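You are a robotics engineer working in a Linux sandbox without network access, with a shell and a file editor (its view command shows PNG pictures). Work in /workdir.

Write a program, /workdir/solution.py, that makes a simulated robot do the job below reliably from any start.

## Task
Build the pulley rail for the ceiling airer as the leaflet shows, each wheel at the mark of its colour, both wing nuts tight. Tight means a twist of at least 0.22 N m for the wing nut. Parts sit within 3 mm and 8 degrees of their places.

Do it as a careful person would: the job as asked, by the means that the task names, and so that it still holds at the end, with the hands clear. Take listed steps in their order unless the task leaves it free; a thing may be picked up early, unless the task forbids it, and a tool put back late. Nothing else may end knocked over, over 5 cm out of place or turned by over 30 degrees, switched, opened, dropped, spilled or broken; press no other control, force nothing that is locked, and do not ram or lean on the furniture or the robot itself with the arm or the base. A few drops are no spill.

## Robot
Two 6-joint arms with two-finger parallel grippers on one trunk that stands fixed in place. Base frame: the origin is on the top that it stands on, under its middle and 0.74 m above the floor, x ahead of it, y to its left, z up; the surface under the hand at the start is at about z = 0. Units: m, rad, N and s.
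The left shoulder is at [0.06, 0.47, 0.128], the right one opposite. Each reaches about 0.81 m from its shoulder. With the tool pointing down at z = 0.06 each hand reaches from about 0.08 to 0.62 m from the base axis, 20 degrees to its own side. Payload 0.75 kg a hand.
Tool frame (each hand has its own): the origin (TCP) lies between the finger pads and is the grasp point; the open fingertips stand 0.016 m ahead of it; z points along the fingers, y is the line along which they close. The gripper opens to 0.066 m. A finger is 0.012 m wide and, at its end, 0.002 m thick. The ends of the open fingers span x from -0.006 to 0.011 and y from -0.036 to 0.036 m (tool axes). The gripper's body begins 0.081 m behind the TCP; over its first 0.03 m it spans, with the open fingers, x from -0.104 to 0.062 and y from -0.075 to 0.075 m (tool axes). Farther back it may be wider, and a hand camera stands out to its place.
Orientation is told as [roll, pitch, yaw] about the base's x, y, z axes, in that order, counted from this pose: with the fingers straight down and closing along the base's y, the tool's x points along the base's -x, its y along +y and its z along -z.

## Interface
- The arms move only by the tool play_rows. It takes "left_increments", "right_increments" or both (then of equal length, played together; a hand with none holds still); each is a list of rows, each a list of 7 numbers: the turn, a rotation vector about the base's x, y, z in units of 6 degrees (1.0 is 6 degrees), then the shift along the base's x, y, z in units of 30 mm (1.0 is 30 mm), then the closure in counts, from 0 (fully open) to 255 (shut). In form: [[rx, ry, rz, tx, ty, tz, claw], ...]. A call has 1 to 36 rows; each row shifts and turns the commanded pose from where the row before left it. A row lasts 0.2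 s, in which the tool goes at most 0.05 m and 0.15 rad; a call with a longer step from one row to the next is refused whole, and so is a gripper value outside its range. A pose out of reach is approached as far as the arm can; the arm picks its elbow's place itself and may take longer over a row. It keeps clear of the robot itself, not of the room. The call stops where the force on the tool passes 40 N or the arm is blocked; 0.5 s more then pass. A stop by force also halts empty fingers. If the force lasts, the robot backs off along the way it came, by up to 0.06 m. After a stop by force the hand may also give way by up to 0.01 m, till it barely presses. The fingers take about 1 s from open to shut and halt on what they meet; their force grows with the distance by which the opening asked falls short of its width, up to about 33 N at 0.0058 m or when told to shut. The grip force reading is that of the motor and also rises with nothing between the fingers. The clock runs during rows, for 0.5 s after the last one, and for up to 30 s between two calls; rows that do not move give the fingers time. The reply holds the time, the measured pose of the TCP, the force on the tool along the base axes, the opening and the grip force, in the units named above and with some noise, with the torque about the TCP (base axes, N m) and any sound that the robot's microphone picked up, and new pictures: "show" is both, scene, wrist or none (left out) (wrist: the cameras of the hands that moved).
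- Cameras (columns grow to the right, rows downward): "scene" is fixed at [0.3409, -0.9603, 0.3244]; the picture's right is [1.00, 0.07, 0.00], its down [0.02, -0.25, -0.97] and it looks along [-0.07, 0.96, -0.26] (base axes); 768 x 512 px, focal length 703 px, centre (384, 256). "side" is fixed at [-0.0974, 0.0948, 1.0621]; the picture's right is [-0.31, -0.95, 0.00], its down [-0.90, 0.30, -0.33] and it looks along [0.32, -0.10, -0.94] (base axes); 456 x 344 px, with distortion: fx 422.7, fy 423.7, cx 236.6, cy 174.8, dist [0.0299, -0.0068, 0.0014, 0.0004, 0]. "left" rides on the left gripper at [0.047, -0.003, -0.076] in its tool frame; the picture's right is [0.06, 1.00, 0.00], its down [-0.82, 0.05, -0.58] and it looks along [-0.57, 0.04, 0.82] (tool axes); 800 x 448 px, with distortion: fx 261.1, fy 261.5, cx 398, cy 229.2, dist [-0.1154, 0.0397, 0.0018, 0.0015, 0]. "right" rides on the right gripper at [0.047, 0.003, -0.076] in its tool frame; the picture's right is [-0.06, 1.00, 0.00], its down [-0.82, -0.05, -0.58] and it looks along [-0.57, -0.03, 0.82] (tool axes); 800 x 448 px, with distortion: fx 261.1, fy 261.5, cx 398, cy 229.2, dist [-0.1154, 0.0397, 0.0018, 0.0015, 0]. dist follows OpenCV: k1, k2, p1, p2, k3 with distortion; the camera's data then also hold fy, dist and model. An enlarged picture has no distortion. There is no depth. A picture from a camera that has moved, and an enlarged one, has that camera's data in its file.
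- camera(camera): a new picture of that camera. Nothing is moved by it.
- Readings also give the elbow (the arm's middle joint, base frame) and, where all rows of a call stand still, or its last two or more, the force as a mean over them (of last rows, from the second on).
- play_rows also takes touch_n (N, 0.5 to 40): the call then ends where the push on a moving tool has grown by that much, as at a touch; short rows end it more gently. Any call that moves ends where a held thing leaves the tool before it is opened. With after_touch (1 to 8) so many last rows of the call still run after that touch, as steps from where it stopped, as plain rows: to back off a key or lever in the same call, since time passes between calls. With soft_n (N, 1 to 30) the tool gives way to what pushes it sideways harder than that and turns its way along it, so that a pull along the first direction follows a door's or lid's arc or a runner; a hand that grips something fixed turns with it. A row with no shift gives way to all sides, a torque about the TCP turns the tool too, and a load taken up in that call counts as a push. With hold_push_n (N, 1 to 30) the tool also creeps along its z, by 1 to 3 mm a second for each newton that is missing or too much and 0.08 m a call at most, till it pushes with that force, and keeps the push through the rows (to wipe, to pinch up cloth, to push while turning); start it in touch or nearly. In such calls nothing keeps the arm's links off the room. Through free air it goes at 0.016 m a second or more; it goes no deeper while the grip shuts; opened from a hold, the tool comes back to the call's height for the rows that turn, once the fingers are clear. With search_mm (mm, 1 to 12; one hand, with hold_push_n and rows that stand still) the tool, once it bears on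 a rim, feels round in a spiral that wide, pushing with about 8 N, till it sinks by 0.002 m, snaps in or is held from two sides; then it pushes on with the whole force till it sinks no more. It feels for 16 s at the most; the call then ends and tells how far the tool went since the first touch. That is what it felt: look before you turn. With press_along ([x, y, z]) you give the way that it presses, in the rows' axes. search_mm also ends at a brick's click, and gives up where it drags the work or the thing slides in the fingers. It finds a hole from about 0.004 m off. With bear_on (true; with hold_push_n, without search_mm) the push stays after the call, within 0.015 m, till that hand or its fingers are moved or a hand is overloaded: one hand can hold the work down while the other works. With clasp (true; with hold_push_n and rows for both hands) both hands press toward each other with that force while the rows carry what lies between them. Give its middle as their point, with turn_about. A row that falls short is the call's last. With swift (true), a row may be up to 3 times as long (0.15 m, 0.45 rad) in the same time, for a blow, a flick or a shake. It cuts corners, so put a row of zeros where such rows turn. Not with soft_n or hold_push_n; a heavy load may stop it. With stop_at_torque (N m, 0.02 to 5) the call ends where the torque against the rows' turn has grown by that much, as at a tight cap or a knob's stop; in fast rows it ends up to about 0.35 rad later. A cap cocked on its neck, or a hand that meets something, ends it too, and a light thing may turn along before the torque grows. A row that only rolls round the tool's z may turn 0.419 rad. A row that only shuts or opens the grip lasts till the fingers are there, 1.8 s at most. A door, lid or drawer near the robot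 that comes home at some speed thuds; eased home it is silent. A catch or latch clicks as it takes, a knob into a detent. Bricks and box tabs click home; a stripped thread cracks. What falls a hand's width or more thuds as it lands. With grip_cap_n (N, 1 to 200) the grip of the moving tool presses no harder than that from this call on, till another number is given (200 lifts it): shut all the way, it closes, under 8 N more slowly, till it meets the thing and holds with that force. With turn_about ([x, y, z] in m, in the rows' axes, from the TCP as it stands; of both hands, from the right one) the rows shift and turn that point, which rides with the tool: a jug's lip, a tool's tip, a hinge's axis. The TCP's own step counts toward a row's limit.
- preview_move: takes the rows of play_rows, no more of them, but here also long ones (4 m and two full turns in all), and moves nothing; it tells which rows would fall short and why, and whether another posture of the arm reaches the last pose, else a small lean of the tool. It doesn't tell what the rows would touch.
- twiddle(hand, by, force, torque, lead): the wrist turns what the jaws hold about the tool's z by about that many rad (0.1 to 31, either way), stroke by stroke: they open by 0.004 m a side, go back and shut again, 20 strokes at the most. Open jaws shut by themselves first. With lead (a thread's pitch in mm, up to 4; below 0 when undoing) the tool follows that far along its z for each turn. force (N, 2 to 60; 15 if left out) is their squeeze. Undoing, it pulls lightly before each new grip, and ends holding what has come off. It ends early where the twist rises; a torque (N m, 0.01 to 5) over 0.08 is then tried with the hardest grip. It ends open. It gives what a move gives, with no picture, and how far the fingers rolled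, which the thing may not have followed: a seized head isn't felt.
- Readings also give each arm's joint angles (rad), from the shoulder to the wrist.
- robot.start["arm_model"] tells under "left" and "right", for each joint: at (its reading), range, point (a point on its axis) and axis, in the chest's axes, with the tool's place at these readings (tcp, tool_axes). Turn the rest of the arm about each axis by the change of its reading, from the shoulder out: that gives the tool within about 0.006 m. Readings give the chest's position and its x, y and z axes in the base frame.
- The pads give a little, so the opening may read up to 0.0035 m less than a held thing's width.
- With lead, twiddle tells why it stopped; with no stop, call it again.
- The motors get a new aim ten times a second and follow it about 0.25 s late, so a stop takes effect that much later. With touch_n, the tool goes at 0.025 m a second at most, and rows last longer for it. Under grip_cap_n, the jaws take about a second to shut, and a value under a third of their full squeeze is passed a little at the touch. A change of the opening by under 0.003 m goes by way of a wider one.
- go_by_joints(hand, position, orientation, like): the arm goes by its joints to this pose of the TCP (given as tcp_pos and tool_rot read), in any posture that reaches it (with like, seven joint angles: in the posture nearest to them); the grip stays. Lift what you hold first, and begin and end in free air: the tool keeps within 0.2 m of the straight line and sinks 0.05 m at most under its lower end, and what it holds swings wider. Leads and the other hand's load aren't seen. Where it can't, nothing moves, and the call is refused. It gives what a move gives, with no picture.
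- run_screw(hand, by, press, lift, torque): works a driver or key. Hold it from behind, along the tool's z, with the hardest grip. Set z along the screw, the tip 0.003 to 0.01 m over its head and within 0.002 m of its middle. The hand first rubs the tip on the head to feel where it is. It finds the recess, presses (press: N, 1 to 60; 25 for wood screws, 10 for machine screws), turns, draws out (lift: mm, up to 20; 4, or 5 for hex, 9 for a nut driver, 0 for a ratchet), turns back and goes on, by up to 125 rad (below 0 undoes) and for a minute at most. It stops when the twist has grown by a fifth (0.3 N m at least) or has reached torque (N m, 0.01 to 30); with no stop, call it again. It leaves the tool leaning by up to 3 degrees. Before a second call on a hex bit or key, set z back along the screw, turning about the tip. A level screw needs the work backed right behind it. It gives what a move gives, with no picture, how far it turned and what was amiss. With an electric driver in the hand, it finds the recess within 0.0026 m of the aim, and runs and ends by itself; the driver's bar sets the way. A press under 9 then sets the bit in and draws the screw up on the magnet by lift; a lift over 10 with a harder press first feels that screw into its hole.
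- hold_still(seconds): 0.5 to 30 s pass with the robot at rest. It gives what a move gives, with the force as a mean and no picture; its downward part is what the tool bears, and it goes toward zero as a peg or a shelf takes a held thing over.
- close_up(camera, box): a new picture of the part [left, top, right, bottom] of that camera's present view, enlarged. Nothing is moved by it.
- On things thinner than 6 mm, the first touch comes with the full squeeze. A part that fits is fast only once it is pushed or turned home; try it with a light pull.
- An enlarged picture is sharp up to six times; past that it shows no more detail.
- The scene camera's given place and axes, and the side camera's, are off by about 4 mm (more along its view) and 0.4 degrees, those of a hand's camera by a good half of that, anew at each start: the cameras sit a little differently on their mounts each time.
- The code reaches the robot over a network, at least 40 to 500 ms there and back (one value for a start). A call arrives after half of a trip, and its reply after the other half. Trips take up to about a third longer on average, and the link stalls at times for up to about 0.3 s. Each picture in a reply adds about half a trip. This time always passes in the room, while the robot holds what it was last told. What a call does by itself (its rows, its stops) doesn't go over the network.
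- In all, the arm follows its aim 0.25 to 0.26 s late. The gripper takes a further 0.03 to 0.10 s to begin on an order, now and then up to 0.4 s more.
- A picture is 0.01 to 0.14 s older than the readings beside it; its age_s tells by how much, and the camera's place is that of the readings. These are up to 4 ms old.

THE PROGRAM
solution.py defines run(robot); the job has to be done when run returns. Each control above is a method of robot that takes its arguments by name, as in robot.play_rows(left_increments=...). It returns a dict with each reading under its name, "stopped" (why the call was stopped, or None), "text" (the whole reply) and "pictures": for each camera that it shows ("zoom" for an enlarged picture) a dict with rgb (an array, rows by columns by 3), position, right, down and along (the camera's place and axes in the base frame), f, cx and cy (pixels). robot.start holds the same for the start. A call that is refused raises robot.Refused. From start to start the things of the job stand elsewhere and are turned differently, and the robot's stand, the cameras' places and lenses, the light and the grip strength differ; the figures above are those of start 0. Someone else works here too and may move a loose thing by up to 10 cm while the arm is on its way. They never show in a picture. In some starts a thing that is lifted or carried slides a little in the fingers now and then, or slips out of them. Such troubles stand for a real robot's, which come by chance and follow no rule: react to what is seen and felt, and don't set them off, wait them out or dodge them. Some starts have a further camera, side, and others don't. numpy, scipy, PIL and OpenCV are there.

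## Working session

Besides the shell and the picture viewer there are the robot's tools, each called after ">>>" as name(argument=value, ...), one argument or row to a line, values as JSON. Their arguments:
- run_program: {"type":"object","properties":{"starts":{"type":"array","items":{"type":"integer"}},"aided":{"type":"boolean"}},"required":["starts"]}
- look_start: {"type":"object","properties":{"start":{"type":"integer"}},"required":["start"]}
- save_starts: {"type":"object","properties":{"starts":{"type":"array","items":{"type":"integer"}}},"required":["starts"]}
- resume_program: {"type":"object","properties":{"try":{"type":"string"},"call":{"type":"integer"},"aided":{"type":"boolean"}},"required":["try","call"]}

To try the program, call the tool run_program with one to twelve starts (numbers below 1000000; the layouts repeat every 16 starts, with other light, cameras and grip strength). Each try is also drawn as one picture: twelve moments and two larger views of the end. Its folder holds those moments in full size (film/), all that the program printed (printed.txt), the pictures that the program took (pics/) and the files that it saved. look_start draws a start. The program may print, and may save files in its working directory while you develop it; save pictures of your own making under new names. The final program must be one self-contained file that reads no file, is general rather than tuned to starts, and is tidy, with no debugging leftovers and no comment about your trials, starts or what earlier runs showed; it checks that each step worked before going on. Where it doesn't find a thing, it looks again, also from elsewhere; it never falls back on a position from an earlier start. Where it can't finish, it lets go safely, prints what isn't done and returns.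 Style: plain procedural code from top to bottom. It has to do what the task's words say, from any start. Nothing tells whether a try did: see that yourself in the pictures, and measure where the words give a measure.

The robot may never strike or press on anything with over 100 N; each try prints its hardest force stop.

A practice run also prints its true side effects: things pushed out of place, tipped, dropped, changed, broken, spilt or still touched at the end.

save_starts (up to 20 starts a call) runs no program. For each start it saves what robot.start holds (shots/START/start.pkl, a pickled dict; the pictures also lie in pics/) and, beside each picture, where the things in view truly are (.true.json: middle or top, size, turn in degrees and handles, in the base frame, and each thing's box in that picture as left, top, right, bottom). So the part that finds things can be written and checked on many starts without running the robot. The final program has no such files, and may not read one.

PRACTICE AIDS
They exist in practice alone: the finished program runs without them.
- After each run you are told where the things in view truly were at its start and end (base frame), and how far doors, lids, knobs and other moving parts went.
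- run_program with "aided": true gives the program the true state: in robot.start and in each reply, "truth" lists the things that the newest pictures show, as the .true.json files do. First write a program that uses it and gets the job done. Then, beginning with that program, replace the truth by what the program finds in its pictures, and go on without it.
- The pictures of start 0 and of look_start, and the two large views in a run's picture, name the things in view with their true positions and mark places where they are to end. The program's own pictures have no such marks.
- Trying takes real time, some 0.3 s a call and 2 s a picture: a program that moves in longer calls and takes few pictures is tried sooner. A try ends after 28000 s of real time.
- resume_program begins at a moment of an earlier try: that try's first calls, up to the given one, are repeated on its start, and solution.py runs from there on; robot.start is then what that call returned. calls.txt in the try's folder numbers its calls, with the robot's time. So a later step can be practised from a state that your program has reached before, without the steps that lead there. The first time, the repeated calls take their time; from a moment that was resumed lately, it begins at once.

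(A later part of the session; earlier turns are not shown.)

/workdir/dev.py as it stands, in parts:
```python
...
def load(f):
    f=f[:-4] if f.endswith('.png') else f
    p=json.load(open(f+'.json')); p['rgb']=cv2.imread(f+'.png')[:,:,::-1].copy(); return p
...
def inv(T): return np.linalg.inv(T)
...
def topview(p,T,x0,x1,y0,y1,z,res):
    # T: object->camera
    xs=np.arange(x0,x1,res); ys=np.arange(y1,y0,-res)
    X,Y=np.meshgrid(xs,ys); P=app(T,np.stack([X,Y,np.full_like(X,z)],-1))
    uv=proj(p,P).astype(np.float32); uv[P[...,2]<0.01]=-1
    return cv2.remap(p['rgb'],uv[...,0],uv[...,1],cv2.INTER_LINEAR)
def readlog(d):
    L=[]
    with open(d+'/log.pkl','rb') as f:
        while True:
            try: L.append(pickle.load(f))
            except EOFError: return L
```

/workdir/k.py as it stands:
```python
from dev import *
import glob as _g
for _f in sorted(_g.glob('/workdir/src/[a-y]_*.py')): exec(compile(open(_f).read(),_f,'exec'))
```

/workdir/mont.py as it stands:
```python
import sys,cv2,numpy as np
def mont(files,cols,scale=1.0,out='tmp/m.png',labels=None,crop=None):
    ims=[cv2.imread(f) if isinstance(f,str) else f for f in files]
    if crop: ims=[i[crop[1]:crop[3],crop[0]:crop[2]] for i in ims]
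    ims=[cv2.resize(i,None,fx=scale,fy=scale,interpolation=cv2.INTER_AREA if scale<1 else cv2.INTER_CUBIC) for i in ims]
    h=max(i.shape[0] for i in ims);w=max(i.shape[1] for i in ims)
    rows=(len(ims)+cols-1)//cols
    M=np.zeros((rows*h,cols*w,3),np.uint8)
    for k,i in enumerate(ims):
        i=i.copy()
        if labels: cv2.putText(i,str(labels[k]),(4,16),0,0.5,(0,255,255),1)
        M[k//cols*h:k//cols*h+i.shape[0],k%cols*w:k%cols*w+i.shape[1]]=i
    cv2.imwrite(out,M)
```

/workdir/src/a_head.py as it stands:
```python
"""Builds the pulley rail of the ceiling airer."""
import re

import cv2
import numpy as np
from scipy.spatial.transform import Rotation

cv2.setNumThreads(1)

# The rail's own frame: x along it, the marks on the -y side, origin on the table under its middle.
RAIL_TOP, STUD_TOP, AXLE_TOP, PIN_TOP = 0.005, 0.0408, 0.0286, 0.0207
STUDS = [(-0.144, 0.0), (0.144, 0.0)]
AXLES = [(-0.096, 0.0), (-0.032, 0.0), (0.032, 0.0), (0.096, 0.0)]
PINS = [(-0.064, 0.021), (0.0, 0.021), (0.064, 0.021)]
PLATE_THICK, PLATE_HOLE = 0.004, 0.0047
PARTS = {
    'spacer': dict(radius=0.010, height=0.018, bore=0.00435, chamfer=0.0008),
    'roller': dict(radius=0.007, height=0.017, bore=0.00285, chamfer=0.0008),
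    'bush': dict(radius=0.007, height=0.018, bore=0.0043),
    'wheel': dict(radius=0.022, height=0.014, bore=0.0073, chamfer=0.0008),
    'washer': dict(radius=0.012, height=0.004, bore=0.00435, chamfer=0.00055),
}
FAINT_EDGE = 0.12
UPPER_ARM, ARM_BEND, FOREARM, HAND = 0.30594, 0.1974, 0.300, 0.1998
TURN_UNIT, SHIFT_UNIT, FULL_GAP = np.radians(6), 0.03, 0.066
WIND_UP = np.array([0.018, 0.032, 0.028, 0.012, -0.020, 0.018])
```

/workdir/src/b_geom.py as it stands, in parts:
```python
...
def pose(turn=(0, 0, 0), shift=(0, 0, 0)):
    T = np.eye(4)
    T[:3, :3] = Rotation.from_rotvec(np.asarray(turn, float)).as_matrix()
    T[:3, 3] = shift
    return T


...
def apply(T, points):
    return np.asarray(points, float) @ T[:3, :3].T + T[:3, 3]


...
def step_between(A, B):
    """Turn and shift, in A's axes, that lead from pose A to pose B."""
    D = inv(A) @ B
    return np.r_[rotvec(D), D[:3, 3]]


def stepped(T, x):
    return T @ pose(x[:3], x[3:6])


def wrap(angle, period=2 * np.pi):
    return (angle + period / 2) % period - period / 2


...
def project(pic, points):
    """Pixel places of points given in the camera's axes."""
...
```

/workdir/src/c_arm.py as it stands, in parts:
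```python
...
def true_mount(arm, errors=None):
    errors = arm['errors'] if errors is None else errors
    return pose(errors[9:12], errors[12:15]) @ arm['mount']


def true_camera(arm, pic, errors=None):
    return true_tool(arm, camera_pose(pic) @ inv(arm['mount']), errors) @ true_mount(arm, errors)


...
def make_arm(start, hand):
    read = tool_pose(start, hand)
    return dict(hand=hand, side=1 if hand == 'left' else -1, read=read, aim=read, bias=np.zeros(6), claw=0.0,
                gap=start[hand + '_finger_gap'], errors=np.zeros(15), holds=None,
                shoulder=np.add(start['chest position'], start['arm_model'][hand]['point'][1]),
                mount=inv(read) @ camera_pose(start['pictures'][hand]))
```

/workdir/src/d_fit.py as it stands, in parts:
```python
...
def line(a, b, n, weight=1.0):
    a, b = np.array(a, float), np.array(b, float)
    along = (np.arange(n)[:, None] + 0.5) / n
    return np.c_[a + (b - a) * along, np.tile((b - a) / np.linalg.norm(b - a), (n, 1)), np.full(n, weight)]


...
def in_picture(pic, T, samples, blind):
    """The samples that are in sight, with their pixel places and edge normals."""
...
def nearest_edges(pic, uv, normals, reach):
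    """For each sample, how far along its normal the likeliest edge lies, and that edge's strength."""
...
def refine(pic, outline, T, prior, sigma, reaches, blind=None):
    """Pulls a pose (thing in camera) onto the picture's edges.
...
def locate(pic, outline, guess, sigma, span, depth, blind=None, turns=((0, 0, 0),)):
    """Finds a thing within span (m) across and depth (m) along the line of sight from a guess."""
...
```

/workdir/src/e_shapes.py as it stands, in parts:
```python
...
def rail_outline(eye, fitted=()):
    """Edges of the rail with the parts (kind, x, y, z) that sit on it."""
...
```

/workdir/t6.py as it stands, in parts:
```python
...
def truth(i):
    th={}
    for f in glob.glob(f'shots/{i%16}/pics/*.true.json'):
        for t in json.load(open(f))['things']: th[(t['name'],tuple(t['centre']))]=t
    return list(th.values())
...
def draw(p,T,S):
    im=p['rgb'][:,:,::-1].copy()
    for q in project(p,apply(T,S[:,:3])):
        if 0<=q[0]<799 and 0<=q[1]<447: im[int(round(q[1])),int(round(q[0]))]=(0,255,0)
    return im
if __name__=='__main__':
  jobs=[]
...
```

View /workdir/tmp/m.png

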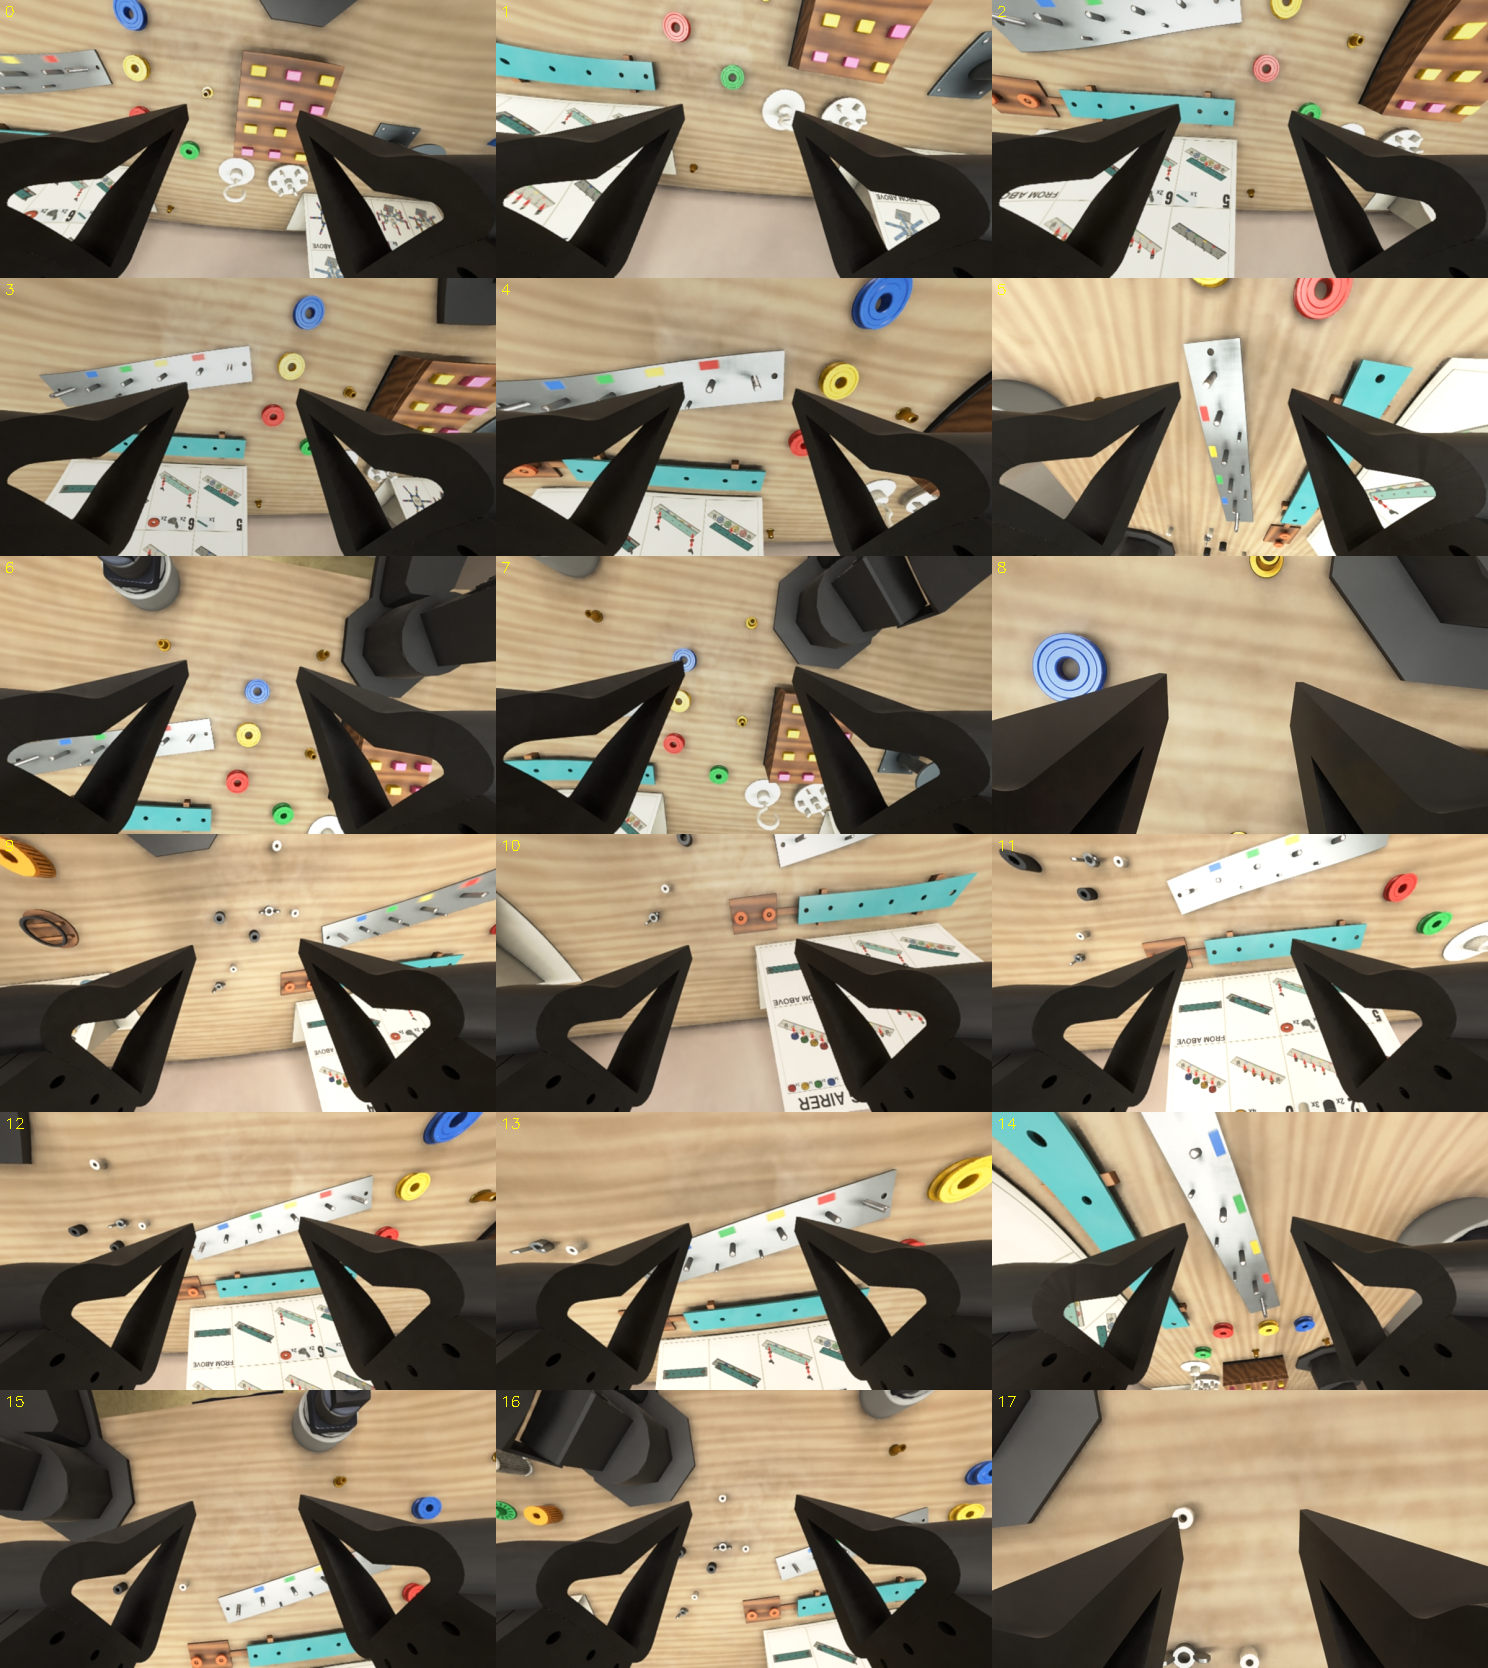

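```bash
cd /workdir; python3 -c "
from dev import *
ims=[]
for i in range(7):
  V=pickle.load(open(f'runs/007_start{i}/V.pkl','rb'))
  ims+=[V[k][1]['rgb'][:260,:,::-1] for k in (3,10)]
ims+=[cv2.imread(f'shots/{i}/pics/000_left.png')[:260] for i in range(8,16)]
mont(ims,3,.62,'tmp/m.png',labels=range(30))
"
```

```text
(no output)
```

View /workdir/tmp/m.png

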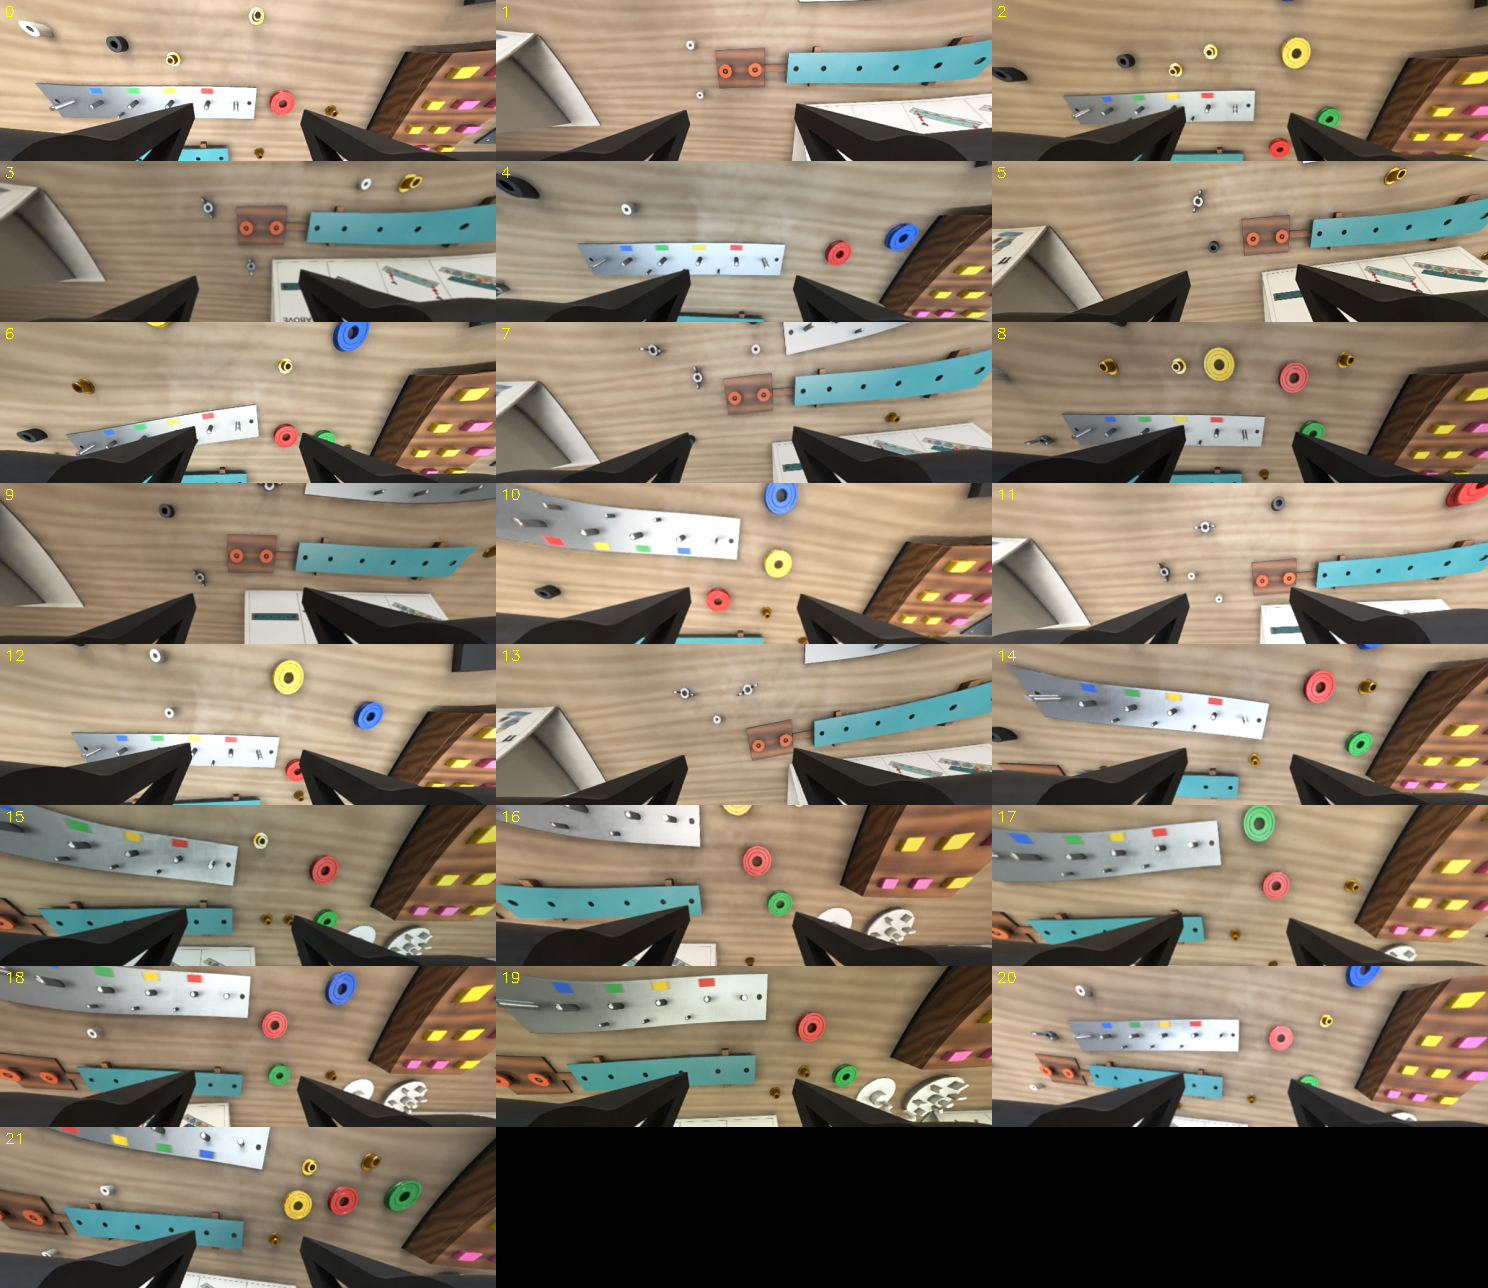

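```bash
cd /workdir; cat > t13.py <<'EOF'
from k import *
from t6 import draw
g0=np.array([5.3,0,17.7, 1.5, -4.7,0,17.7, 9.7,12.3,-5.9, -17.9,3.8,-18.4])*1e-3
def fing(g,gap):
    o=[]
    for s in(1,-1):
        f=lambda p:np.array([p[0],s*(gap/2+p[1]),p[2]])
        A=f(g[:3]);A2=f(g[:3]+[0,g[3],0]);B=f(g[4:7])
        o+=[line(A,B,8),line(A2,f(g[7:10]),24),line(B,f(g[10:13]),24),line(A,A2,2)]
    return np.vstack(o)
C=[]
for i in range(8):
    V=pickle.load(open(f'runs/007_start{i}/V.pkl','rb'));s=readlog(f'runs/007_start{i}')[0][2]
    for h,a,b in(('left',8,3),('right',17,10)):
        M=make_arm(s,h)['mount'];p=V[a][1];gap=V[a][2]
        T,sh,_=locate(p,lambda e:fing(g0,gap),inv(M),[.004]*3+[.003]*3,.007,.005)
        C.append(dict(M=M,T=T,P=[(p,gap),(V[b][1],V[b][2])],sh=sh,n=(i,h)))
g=g0.copy()
for it in range(4):
    ob=[]
    for c in C:
        for p,gap in c['P']:
            S=fing(g,gap);S2,uv,n=in_picture(p,c['T'],S,None);o,st=nearest_edges(p,uv,n,3)
            ob.append((C.index(c) if 0 else [k for k,x in enumerate(C) if x is c][0],p,gap,[int(np.argmin(abs(S-s).sum(1))) for s in S2],uv+o[:,None]*n,n))
    x0=np.r_[g,np.concatenate([step_between(np.eye(4),inv(c['M']@c['T'])) for c in C])]
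    def Ts(x): return [inv(stepped(np.eye(4),x[13+6*k:19+6*k])@c['M']) for k,c in enumerate(C)]
    def res(x):
        T=Ts(x);F={}
        r=[(x[:13]-g0)/.005,(x[13:].reshape(-1,6)/([.004]*3+[.002]*3)).ravel()]
        for k,p,gap,idx,uv,n in ob:
            if gap not in F: F[gap]=fing(x[:13],gap)
            r.append(((project(p,apply(T[k],F[gap][idx,:3]))-uv)*n).sum(1))
        return np.concatenate(r)
    r=least_squares(res,x0,loss='soft_l1',f_scale=.7,x_scale=1e-3,max_nfev=6);g=r.x[:13]
    for c,T in zip(C,Ts(r.x)): c['T']=T
print((g*1e3).round(2),(abs(r.fun)<1).mean())
E=r.x[13:].reshape(-1,6)*1e3
for c,e in zip(C,E): print(c['n'],round(c['sh'],2),e.round(1),c['P'][0][1],c['P'][1][1])
print(E.mean(0),E.std(0))
mont([draw(C[k]['P'][j][0],C[k]['T'],fing(g,C[k]['P'][j][1])) for k in(14,15) for j in(0,1)],2,1,'tmp/m.png')
EOF
python3 t13.py
```

```text
[  8.61  -0.04  14.38   1.61  -0.9   -0.25  13.42  11.04   7.43   1.66 -16.59   4.16 -31.83] 0.9904963041182682
(0, 'left') 0.87 [ 0.1 -0.4  0.5  0.  -0.7  1.6] 0.026 0.0661
(0, 'right') 0.86 [-0.1  0.3  2.2 -1.2  0.1  0.2] 0.026 0.066
(1, 'left') 0.88 [-1.2 -0.9 -4.1  2.9 -0.4 -1.6] 0.0261 0.066
(1, 'right') 0.9 [-1.1 -1.4  3.2  3.3 -1.2 -3. ] 0.0261 0.0661
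(2, 'left') 0.87 [-3.2  2.3  1.   1.7  1.9 -0. ] 0.0261 0.0662
(2, 'right') 0.82 [ 1.7 -1.1  4.5 -0.6 -2.7  0.2] 0.0261 0.066
(3, 'left') 0.89 [-2.6 -2.  -2.3  1.  -1.4 -0.9] 0.0258 0.0659
(3, 'right') 0.9 [ 1.4 -1.   1.1  0.6  0.9 -3.2] 0.0259 0.0659
(4, 'left') 0.87 [-4.2 -0.9 -1.8 -2.4 -1.7  2.4] 0.026 0.0658
(4, 'right') 0.87 [ 6.  -3.9 -3.1 -1.6 -0.6  1.3] 0.0261 0.0661
(5, 'left') 0.84 [ 0.   0.8 -1.2 -0.4 -1.4  1.7] 0.0261 0.0659
(5, 'right') 0.88 [ 3.   0.2  2.2  0.9  0.  -4.4] 0.026 0.0661
(6, 'left') 0.83 [-2.1  1.9 -7.3 -5.4  0.6  1.2] 0.026 0.0659
(6, 'right') 0.86 [ 3.   1.2  5.1 -0.6  2.5  0.9] 0.0259 0.0657
(7, 'left') 0.84 [ 1.1  5.1 -3.6 -2.2  1.4  3.4] 0.026 0.0658
(7, 'right') 0.87 [ 1.1  1.2  2.1  0.2  0.4 -1.4] 0.0261 0.0658
[ 0.177  0.088 -0.101 -0.232 -0.147 -0.118] [2.529 2.003 3.31  2.059 1.364 2.092]
```

View /workdir/tmp/m.png

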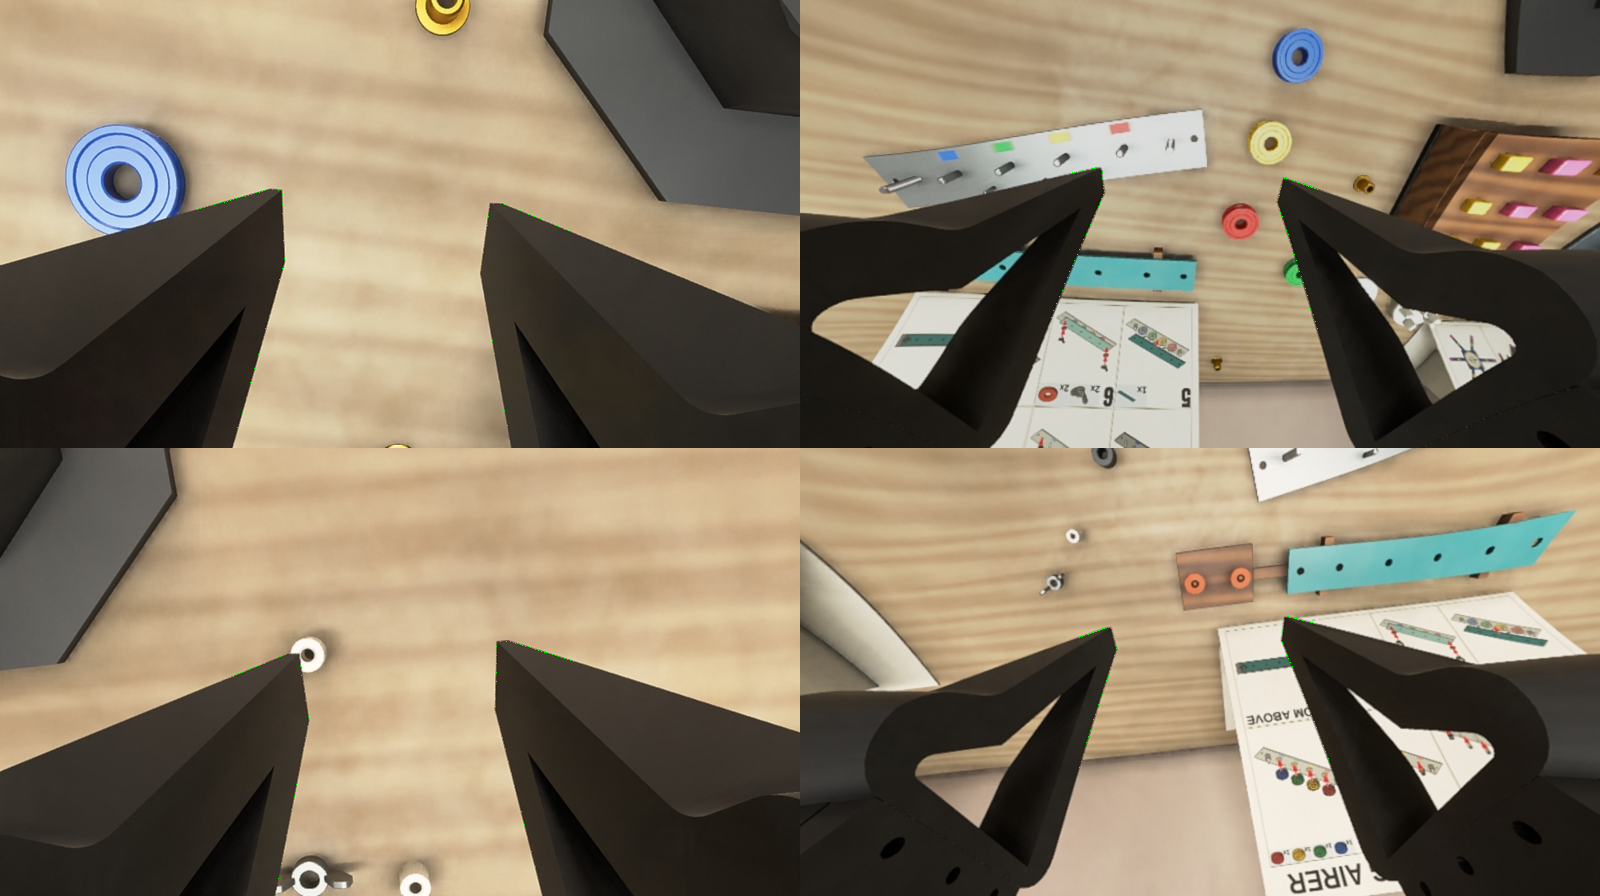

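```bash
cd /workdir; cat >> src/e_shapes.py <<'EOF'


def finger_outline(gap):
    """The edges of both fingertips, in the tool's frame."""
    edges = []
    for s in (1, -1):
        near, outer, knuckle, far, root = (FINGER + (0, gap / 2, 0)) * (1, s, 1)
        edges += [line(near, far, 8), line(outer, knuckle, 24), line(far, root, 24), line(near, outer, 2)]
    return np.vstack(edges)


def behind_fingers(arm, pic, margin=3):
    """The pixels that the gripper hides."""
    blind = np.zeros(pic['rgb'].shape[:2], np.uint8)
    near, outer, knuckle, far, root = FINGER
    knuckle, root = outer + 2.9 * (knuckle - outer), far + 1.7 * (root - far)
    rim = np.array([root + (0, 0.13, 0), root, far, near, outer, knuckle, knuckle + (0, 0.15, 0)])
    for s in (1, -1):
        corners = (rim + (0, pic['gap'] / 2, 0)) * (1, s, 1)
        points = np.vstack([np.linspace(a, b, 12) for a, b in zip(corners, corners[1:])])
        cv2.fillPoly(blind, [project(pic, apply(inv(true_mount(arm)), points)).round().astype(np.int32)], 1)
    return cv2.dilate(blind, np.ones((2 * margin + 1,) * 2, np.uint8)) > 0
EOF
cat >> src/a_head.py <<'EOF'
# A fingertip in the tool's frame, y counted from its pad: near corner, outer corner, a point up its back,
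# far corner, a point up its far edge.
FINGER = np.array([[8.6, 0, 14.4], [8.6, 1.6, 14.4], [11.04, 7.43, 1.66], [-0.9, -0.25, 13.4], [-16.6, 4.16, -31.8]]) / 1000
PLATE_REST = 0.012
EOF
cat > src/g_calib.py <<'EOF'

# ---------------------------------------------------------------- learning the arms' errors
# One filter holds both arms' errors and the places (x, y, yaw) of the rail and of the plate on its rest.

SLOTS = {'left': slice(0, 15), 'right': slice(15, 30), 'rail': slice(30, 33), 'plate': slice(33, 36)}


def start_filter(job):
    spread = [0.04] * 6 + [0.003] * 3 + [0.003] * 3 + [0.0022] * 3
    job['state'], job['covariance'] = np.zeros(36), np.diag(np.square(spread * 2 + [0.1] * 6))
    for hand, arm in job['arms'].items():
        arm['errors'] = job['state'][SLOTS[hand]]


def bar_pose(job, name, state=None):
    x, y, yaw = (job['state'] if state is None else state)[SLOTS[name]]
    return pose((0, 0, yaw), (x, y, PLATE_REST if name == 'plate' else 0))


def loosen(job, name, shift, turn):
    """Allows for a bar having been pushed."""
    job['covariance'][SLOTS[name], SLOTS[name]] += np.diag(np.square([shift, shift, turn]))


def with_slack(information, spread, T=np.eye(4)):
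    """Weakens a fit by an unknown small turn and shift, taken about the pose T in the thing's frame."""
    G = np.zeros((6, 6))
    G[:3, :3] = G[3:, 3:] = T[:3, :3]
    G[3:, :3] = np.cross(T[:3, 3], T[:3, :3].T).T
    G = G * spread
    return information - information @ G @ np.linalg.solve(np.eye(6) + G.T @ information @ G, G.T @ information)


def learn(job, predict, seen, information):
    """Corrects the filter by a pose that was seen, unless that pose is far from what the filter allows."""
    state, P = job['state'].copy(), job['covariance']
    values, vectors = np.linalg.eigh(information)
    root = (vectors * np.sqrt(np.maximum(values, 0))).T
    for _ in range(2):
        miss = root @ step_between(seen, predict(state))
        J = np.stack([root @ step_between(seen, predict(state + d)) - miss for d in np.eye(36) * 1e-6], 1) * 1e6
        S = J @ P @ J.T + np.eye(6)
        gain, surprise = np.linalg.solve(S, J @ P).T, J @ (state - job['state']) - miss
        state = job['state'] + gain @ surprise
    misfit = surprise @ np.linalg.solve(S, surprise)
    if misfit < 60:
        job['state'][:], job['covariance'] = state, P - gain @ S @ gain.T
    return misfit


def learn_from(job, arm, pic, seen, information, place):
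    """The same for a thing on the table, whose pose is place(state)."""
    information = with_slack(information / (8 if 'dist' in pic else 3), [0.002] * 3 + [0.0004] * 3,
                             inv(seen) @ inv(true_mount(arm)))
    return learn(job, lambda state: inv(true_camera(arm, pic, state[SLOTS[arm['hand']]])) @ place(state),
                 seen, information)


def learn_fingers(job, arm, pic):
    seen, share, information = locate(pic, lambda eye: finger_outline(pic['gap']), inv(true_mount(arm)),
                                      [0.006] * 3 + [0.005] * 3, 0.008, 0.006)
    if share > 0.6:
        learn(job, lambda state: inv(true_mount(arm, state[SLOTS[arm['hand']]])), seen,
              with_slack(information / 3, [0.001] * 3 + [0.0002] * 3))
    return share > 0.6
EOF
cat > src/h_see.py <<'EOF'

# ---------------------------------------------------------------- finding things on the table

def from_above(arm, pic, z, cell):
    """The picture laid flat at height z: colours relative to the table's, what is in sight, the grid's corner."""
    camera = true_camera(arm, pic)
    reach = 1.35 * camera[2, 3]
    corner = np.round((camera[:2, 3] - reach) / cell) * cell
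    steps = np.arange(int(2 * reach / cell)) * cell
    x, y = np.meshgrid(corner[0] + steps, corner[1] + steps, indexing='ij')
    points = apply(inv(camera), np.stack([x, y, np.full_like(x, z)], -1))
    uv = project(pic, points).astype(np.float32)
    clear = (~behind_fingers(arm, pic)).astype(np.uint8)
    clear[:2] = clear[-2:] = clear[:, :2] = clear[:, -2:] = 0
    sight = (cv2.remap(clear, uv, None, cv2.INTER_NEAREST) > 0) & (points[..., 2] > 0.02)
    sight &= np.hypot(x - camera[0, 3], y - camera[1, 3]) < reach
    return cv2.remap(tones(pic), uv, None, cv2.INTER_LINEAR), sight, corner


def log_colours(rgb):
    mix = np.array([[1 / 3, 1 / 3, 1 / 3], [1, -1, 0], [0, 1, -1]], np.float32)
    return cv2.transform(np.log(rgb.astype(np.float32) + 12), mix)


def tones(pic):
    """Brightness, redness and yellowness, each counted from that of the table top."""
    if 'tones' not in pic:
        colours = log_colours(cv2.GaussianBlur(pic['rgb'], (0, 0), 0.6))
        sample = colours[:170:3, ::3].reshape(-1, 3)
        wood = sample[(sample[:, 0] > 4.2) & (sample[:, 1] + sample[:, 2] > 0.12) & (np.abs(sample[:, 1:]).max(1) < 0.5)]
        table = np.median(wood if len(wood) > 100 else sample, axis=0)
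        for _ in range(4):
            like = sample[np.linalg.norm((sample - table) / (0.35, 0.07, 0.07), axis=1) < 1]
            table = like.mean(0) if len(like) else table
        pic['tones'] = colours - table
    return pic['tones']


def near_tone(tone, middle, spread):
    return np.exp(-0.5 * (((tone - np.float32(middle)) / np.float32(spread)) ** 2).sum(-1))


def rough_bar(arm, pic, name):
    """Where a box the size of the rail or the plate best covers that bar's colour: x, y, yaw, score."""
    cell = 0.004
    length, width, z = (0.36, 0.06, RAIL_TOP) if name == 'rail' else (0.32, 0.052, PLATE_REST + PLATE_THICK)
    tone, sight, corner = from_above(arm, pic, z, cell)
    if name == 'rail':
        like = (tone[..., 1] + tone[..., 2] < -0.2) & (tone[..., 1] > -0.4) & (tone[..., 0] > -0.8)
    else:
        like = (tone[..., 1] < -0.4) & (tone[..., 2] < -0.05) & (tone[..., 2] > -0.55)
    like, other = (like & sight).astype(np.float32), (~like & sight).astype(np.float32)
    x, y = np.meshgrid(*[np.arange(-52, 53) * cell] * 2, indexing='ij')
    best = (0, 0, 0, -1)
    for yaw in np.radians(np.arange(-90, 90, 2.5)):
        along, across = np.abs(x * np.cos(yaw) + y * np.sin(yaw)), np.abs(y * np.cos(yaw) - x * np.sin(yaw))
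        inside = ((along < length / 2) & (across < width / 2)).astype(np.float32)
        round_it = ((along < length / 2 + 0.02) & (across < width / 2 + 0.02)) - inside
        score = (cv2.filter2D(like, -1, inside - 1.5 * round_it, borderType=cv2.BORDER_CONSTANT)
                 - 0.5 * cv2.filter2D(other, -1, inside, borderType=cv2.BORDER_CONSTANT)) / inside.sum()
        i, j = np.unravel_index(score.argmax(), score.shape)
        if score[i, j] > best[3]:
            best = (corner[0] + i * cell, corner[1] + j * cell, yaw, score[i, j])
    return best


def bar_outline(job, name):
    return plate_outline if name == 'plate' else lambda eye: rail_outline(eye, job['fitted'])


def find_bar(job, arm, pic, name):
    """Looks for the rail or the plate all over a wide picture, and starts the filter on it."""
    x, y, yaw, score = rough_bar(arm, pic, name)
    if score < 0.3:
        return False
    view, blind, outline = inv(true_camera(arm, pic)), behind_fingers(arm, pic), bar_outline(job, name)
    fits = []
    for turn in (0, np.pi) if name == 'rail' else (0,):
        guess = view @ pose((0, 0, yaw + turn), (x, y, PLATE_REST if name == 'plate' else 0))
        for shift in (0, -0.008, 0.008):
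            fits.append(refine(pic, outline, guess @ pose(shift=(shift, 0, 0)), guess, [0.06] * 3 + [0.02] * 3,
                               (10, 8, 6, 4, 3, 2, 2), blind) + (yaw + turn,))
    seen, share, information, yaw = max(fits, key=lambda fit: fit[1])
    job['dbg'] = (score, [round(f[1], 2) for f in fits])
    if share < 0.55:
        return False
    job['state'][SLOTS[name]] = x, y, yaw
    job['covariance'][SLOTS[name]] = job['covariance'][:, SLOTS[name]] = 0
    loosen(job, name, 0.1, 0.3)
    return learn_from(job, arm, pic, seen, information, lambda state: bar_pose(job, name, state)) < 60


def follow_bar(job, arm, pic, name, span=0.012, tilt=0.02):
    """Fits the rail or the plate near where the filter has it; returns its pose in the camera, or None."""
    guess, blind, outline = inv(true_camera(arm, pic)) @ bar_pose(job, name), behind_fingers(arm, pic), bar_outline(job, name)
    if len(in_picture(pic, guess, outline(inv(guess)[:3, 3]), blind)[0]) < 100:
        return None
    turns = [(0, 0, a) for a in (-tilt, 0, tilt)]
    seen, share, information = locate(pic, outline, guess, [tilt] * 3 + [span] * 3, span, span / 2, blind, turns)
    job['dbg'] = (round(share, 2),)
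    if share < 0.55:
        return None
    m = learn_from(job, arm, pic, seen, information, lambda state: bar_pose(job, name, state))
    job['dbg'] = (round(share, 2), round(m))
    return seen if m < 60 else None
EOF
cat > t14.py <<'EOF'
from k import *
from t6 import truth,draw
import time
def calib(i,verbose=False):
    V=pickle.load(open(f'runs/007_start{i}/V.pkl','rb'));s=readlog(f'runs/007_start{i}')[0][2]
    job=dict(arms={h:make_arm(s,h) for h in('left','right')},fitted=[]);start_filter(job)
    for h,p,g in V: p['gap']=g
    out=[]
    for k in(8,17): assert learn_fingers(job,job['arms'][V[k][0]],V[k][1])
    for k in(3,4,5,2,6,0,1,7,12,13,14,11,10,9,15,16):
        h,p,_=V[k];arm=job['arms'][h]
        for name,first in(('rail',3),('plate',2)):
            job['dbg']=None
            if k==first or (k==12 and name=='rail'): ok=find_bar(job,arm,p,name)
            elif name=='plate' and k in(3,4,5): continue
            else: ok=follow_bar(job,arm,p,name) is not None
            if job['dbg']: out.append(f"{k}{name[0]}{'' if ok else '!'}{job['dbg']}".replace('np.float64','').replace('np.float32','').replace(' ',''))
    if verbose: print(i,' '.join(out))
    return job,V
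if __name__=='__main__':
  for i in range(8):
    t=time.time();job,V=calib(i,True);th={x['name'].split()[-1]:x for x in truth(i)}
    print('   ',[((job['state'][SLOTS[n]][:2]-th[n]['centre'][:2])*1e3).round(1).tolist()+[round(np.degrees(wrap(job['state'][SLOTS[n]][2]-np.radians(th[n]['yaw']),np.pi*(2 if n=='rail' else 1))),1)] for n in('rail','plate')],[np.degrees(job['arms'][h]['errors'][:6]).round(1) for h in('left','right')],round(time.time()-t))
    pickle.dump((job,[(h,{k:v for k,v in p.items() if isinstance(k,str) and k not in('soft','tones')},g) for h,p,g in V]),open(f'tmp/job{i}.pkl','wb'))
EOF
python3 t14.py | sed 's/np.float64//g'
```

```text
0 3r((0.66329587),[(0.7),(0.55),(0.74),(0.46),(0.49),(0.46)]) 4r((0.83),2) 5r((0.81),7) 2r((0.76),4) 2p((0.82883316),[(0.9),(0.9),(0.9)]) 6r((0.82),0) 6p((0.91),1) 0r((0.75),2) 1p((0.93),0) 12r((0.7665182),[(0.53),(0.53),(0.44),(0.78),(0.67),(0.77)]) 12p((0.65),2) 13r((0.87),1) 13p((0.93),19) 14r((0.81),4) 14p((0.92),7) 11r((0.8),3) 11p((0.91),2) 10p((0.91),1) 9r((0.77),2) 15r((0.85),2) 15p((0.87),2) 16p((0.87),1)
    [[-4.9, 0.3, (0.7)], [-4.7, 0.7, (0.6)]] [array([-0.5, -0.2,  0.6,  1.9,  1.4,  0.9]), array([ 1.1,  0.3,  0.2, -3. ,  0.5, -0.1])] 4
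1 3r((0.7138085),[(0.75),(0.75),(0.76),(0.55),(0.55),(0.49)]) 4r((0.81),2) 5r((0.8),3) 2r((0.75),7) 2p((0.81256086),[(0.85),(0.85),(0.7)]) 6r((0.84),3) 6p((0.86),1) 0r((0.72),1) 1p((0.88),0) 12r((0.85523385),[(0.51),(0.51),(0.47),(0.77),(0.77),(0.77)]) 12p((0.6),1) 13r((0.8),1) 13p((0.81),15) 14r((0.78),4) 14p((0.82),5) 11r((0.78),3) 11p((0.81),3) 10p((0.79),2) 9r((0.74),2) 15r((0.83),1) 15p((0.8),2)
    [[1.6, -1.1, (0.1)], [1.3, -0.4, (0.1)]] [array([ 0.1,  0. ,  0. , -0.7, -0.7,  3.4]), array([ 1.5,  0.8, -0.6, -4.3, -0.3, -0.6])] 4
2 3r((0.7850779),[(0.75),(0.75),(0.75),(0.51),(0.52),(0.46)]) 4r((0.8),1) 5r((0.78),8) 2r((0.78),4) 2p((0.8211186),[(0.85),(0.85),(0.85)]) 6r((0.84),1) 6p((0.87),1) 0r((0.75),5) 1p((0.87),0) 12r((0.7635085),[(0.77),(0.77),(0.77),(0.52),(0.48),(0.52)]) 12p((0.87),2) 13r((0.8),1) 13p((0.92),1) 14r((0.82),7) 14p((0.89),1) 11r((0.83),4) 11p((0.92),2) 10p((0.92),1) 9r((0.74),2) 15r((0.84),2) 15p((0.92),1)
    [[1.8, 2.1, (-0.0)], [2.2, 1.9, (0.1)]] [array([-0.6,  0.4,  0.3,  2.6, -0.6,  0.4]), array([-0.8, -0.2,  0.4,  2.4, -0.8,  4.3])] 4
3 3r((0.45743895),[(0.83),(0.51),(0.83),(0.56),(0.56),(0.57)]) 4r((0.82),2) 5r((0.79),3) 2r((0.76),10) 2p((0.7672833),[(0.9),(0.9),(0.9)]) 6r((0.8),0) 6p((0.89),1) 0r((0.72),1) 1p((0.92),0) 12r((0.7912657),[(0.77),(0.77),(0.77),(0.53),(0.53),(0.53)]) 12p((0.82),1) 13r((0.83),1) 13p((0.88),0) 14r((0.75),3) 14p((0.87),2) 11r((0.83),4) 11p((0.88),0) 10r((0.82),1) 10p((0.87),0) 9r((0.76),2) 15r((0.82),1) 15p((0.83),0)
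    [[-4.0, 0.8, (-0.2)], [-3.5, 0.2, (0.0)]] [array([-0.1,  0.5, -0.2,  0.2,  1.1,  2.9]), array([-0.3,  0.2,  0.1,  0.6,  0.8,  3. ])] 4
4 3r((0.6191011),[(0.79),(0.6),(0.79),(0.55),(0.55),(0.53)]) 4r((0.83),2) 5r((0.77),3) 2r((0.8),7) 2p((0.7516876),[(0.85),(0.85),(0.85)]) 6r((0.82),3) 6p((0.86),1) 0r((0.71),3) 1p((0.88),0) 12r!((0.703415),[(0.26),(0.26),(0.25),(0.33),(0.32),(0.34)]) 12p((0.56),1) 13r!((0.25),) 13p!((0.55),) 14r!((0.26),) 14p!((0.41),) 11r!((0.27),) 11p!((0.39),) 10r!((0.45),) 10p!((0.27),) 9r!((0.43),) 15r!((0.26),) 15p((0.64),54) 16p!((0.42),)
    [[24.4, 8.3, (3.6)], [25.2, 14.4, (3.2)]] [array([ 2.7,  0.5, -0.4,  0.5,  0.4,  2.8]), array([-0.4, -1.7,  3.1, -1.3,  0.9, -5.3])] 4
5 3r((0.79881215),[(0.66),(0.69),(0.51),(0.42),(0.46),(0.44)]) 4r((0.74),6) 5r((0.74),3) 2p((0.75949365),[(0.8),(0.8),(0.8)]) 6p((0.8),4) 1p((0.83),2) 7r((0.9),1) 12r((0.8213483),[(0.55),(0.55),(0.55),(0.83),(0.83),(0.83)]) 12p((0.79),6) 13r((0.77),9) 13p((0.88),4) 14r((0.76),2) 14p((0.8),1) 11p((0.87),1) 10p((0.87),1) 9r((0.74),2) 15r((0.82),1) 15p((0.76),0) 16r((0.79),1)
    [[-5.1, 2.6, (0.2)], [-4.8, 1.2, (-0.2)]] [array([-0.9,  0.4,  0.5,  3. , -0. , -2.1]), array([-1.1,  0.1,  0. ,  2.1,  2.4,  0.4])] 4
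6 3r((0.5569288),[(0.79),(0.6),(0.79),(0.54),(0.54),(0.49)]) 4r((0.81),1) 5r((0.73),4) 2r((0.77),5) 2p((0.47064486),[(0.92),(0.93),(0.93)]) 6r((0.84),1) 6p((0.88),0) 0r((0.75),2) 1p((0.9),0) 12r((0.65433013),[(0.77),(0.45),(0.77),(0.53),(0.53),(0.46)]) 12p((0.85),2) 13r((0.79),1) 13p((0.9),1) 14r((0.78),5) 14p((0.88),1) 11r((0.79),5) 11p((0.9),1) 10p((0.9),2) 9r((0.75),2) 15r((0.82),1) 15p((0.84),0)
    [[-5.5, 1.1, (-0.5)], [-6.0, -0.1, (0.2)]] [array([ 0.2,  0.5, -0.2, -0.7,  1.5, -0.4]), array([-1.2, -0. ,  0.1,  3. ,  1.9,  2.6])] 4
7 3r((0.70496666),[(0.69),(0.59),(0.68),(0.42),(0.47),(0.43)]) 4r((0.75),1) 5r((0.7),11) 2r((0.77),4) 2p((0.6740598),[(0.86),(0.86),(0.86)]) 6r((0.8),3) 6p((0.85),1) 0r((0.74),2) 1p((0.87),1) 12r((0.7946627),[(0.78),(0.78),(0.55),(0.43),(0.39),(0.5)]) 12p((0.83),2) 13r((0.78),0) 13p((0.88),1) 14r((0.77),1) 14p((0.86),1) 11r((0.82),3) 11p((0.87),1) 10p((0.86),1) 9r((0.73),2) 15r((0.82),1) 15p((0.83),1)
    [[-2.0, 4.6, (1.1)], [-1.9, 5.9, (0.8)]] [array([ 1.5, -0.1,  0.5, -2.3,  2.1, -2.7]), array([-0.5, -0.2, -0. ,  4.1, -1.1,  1.4])] 4
```

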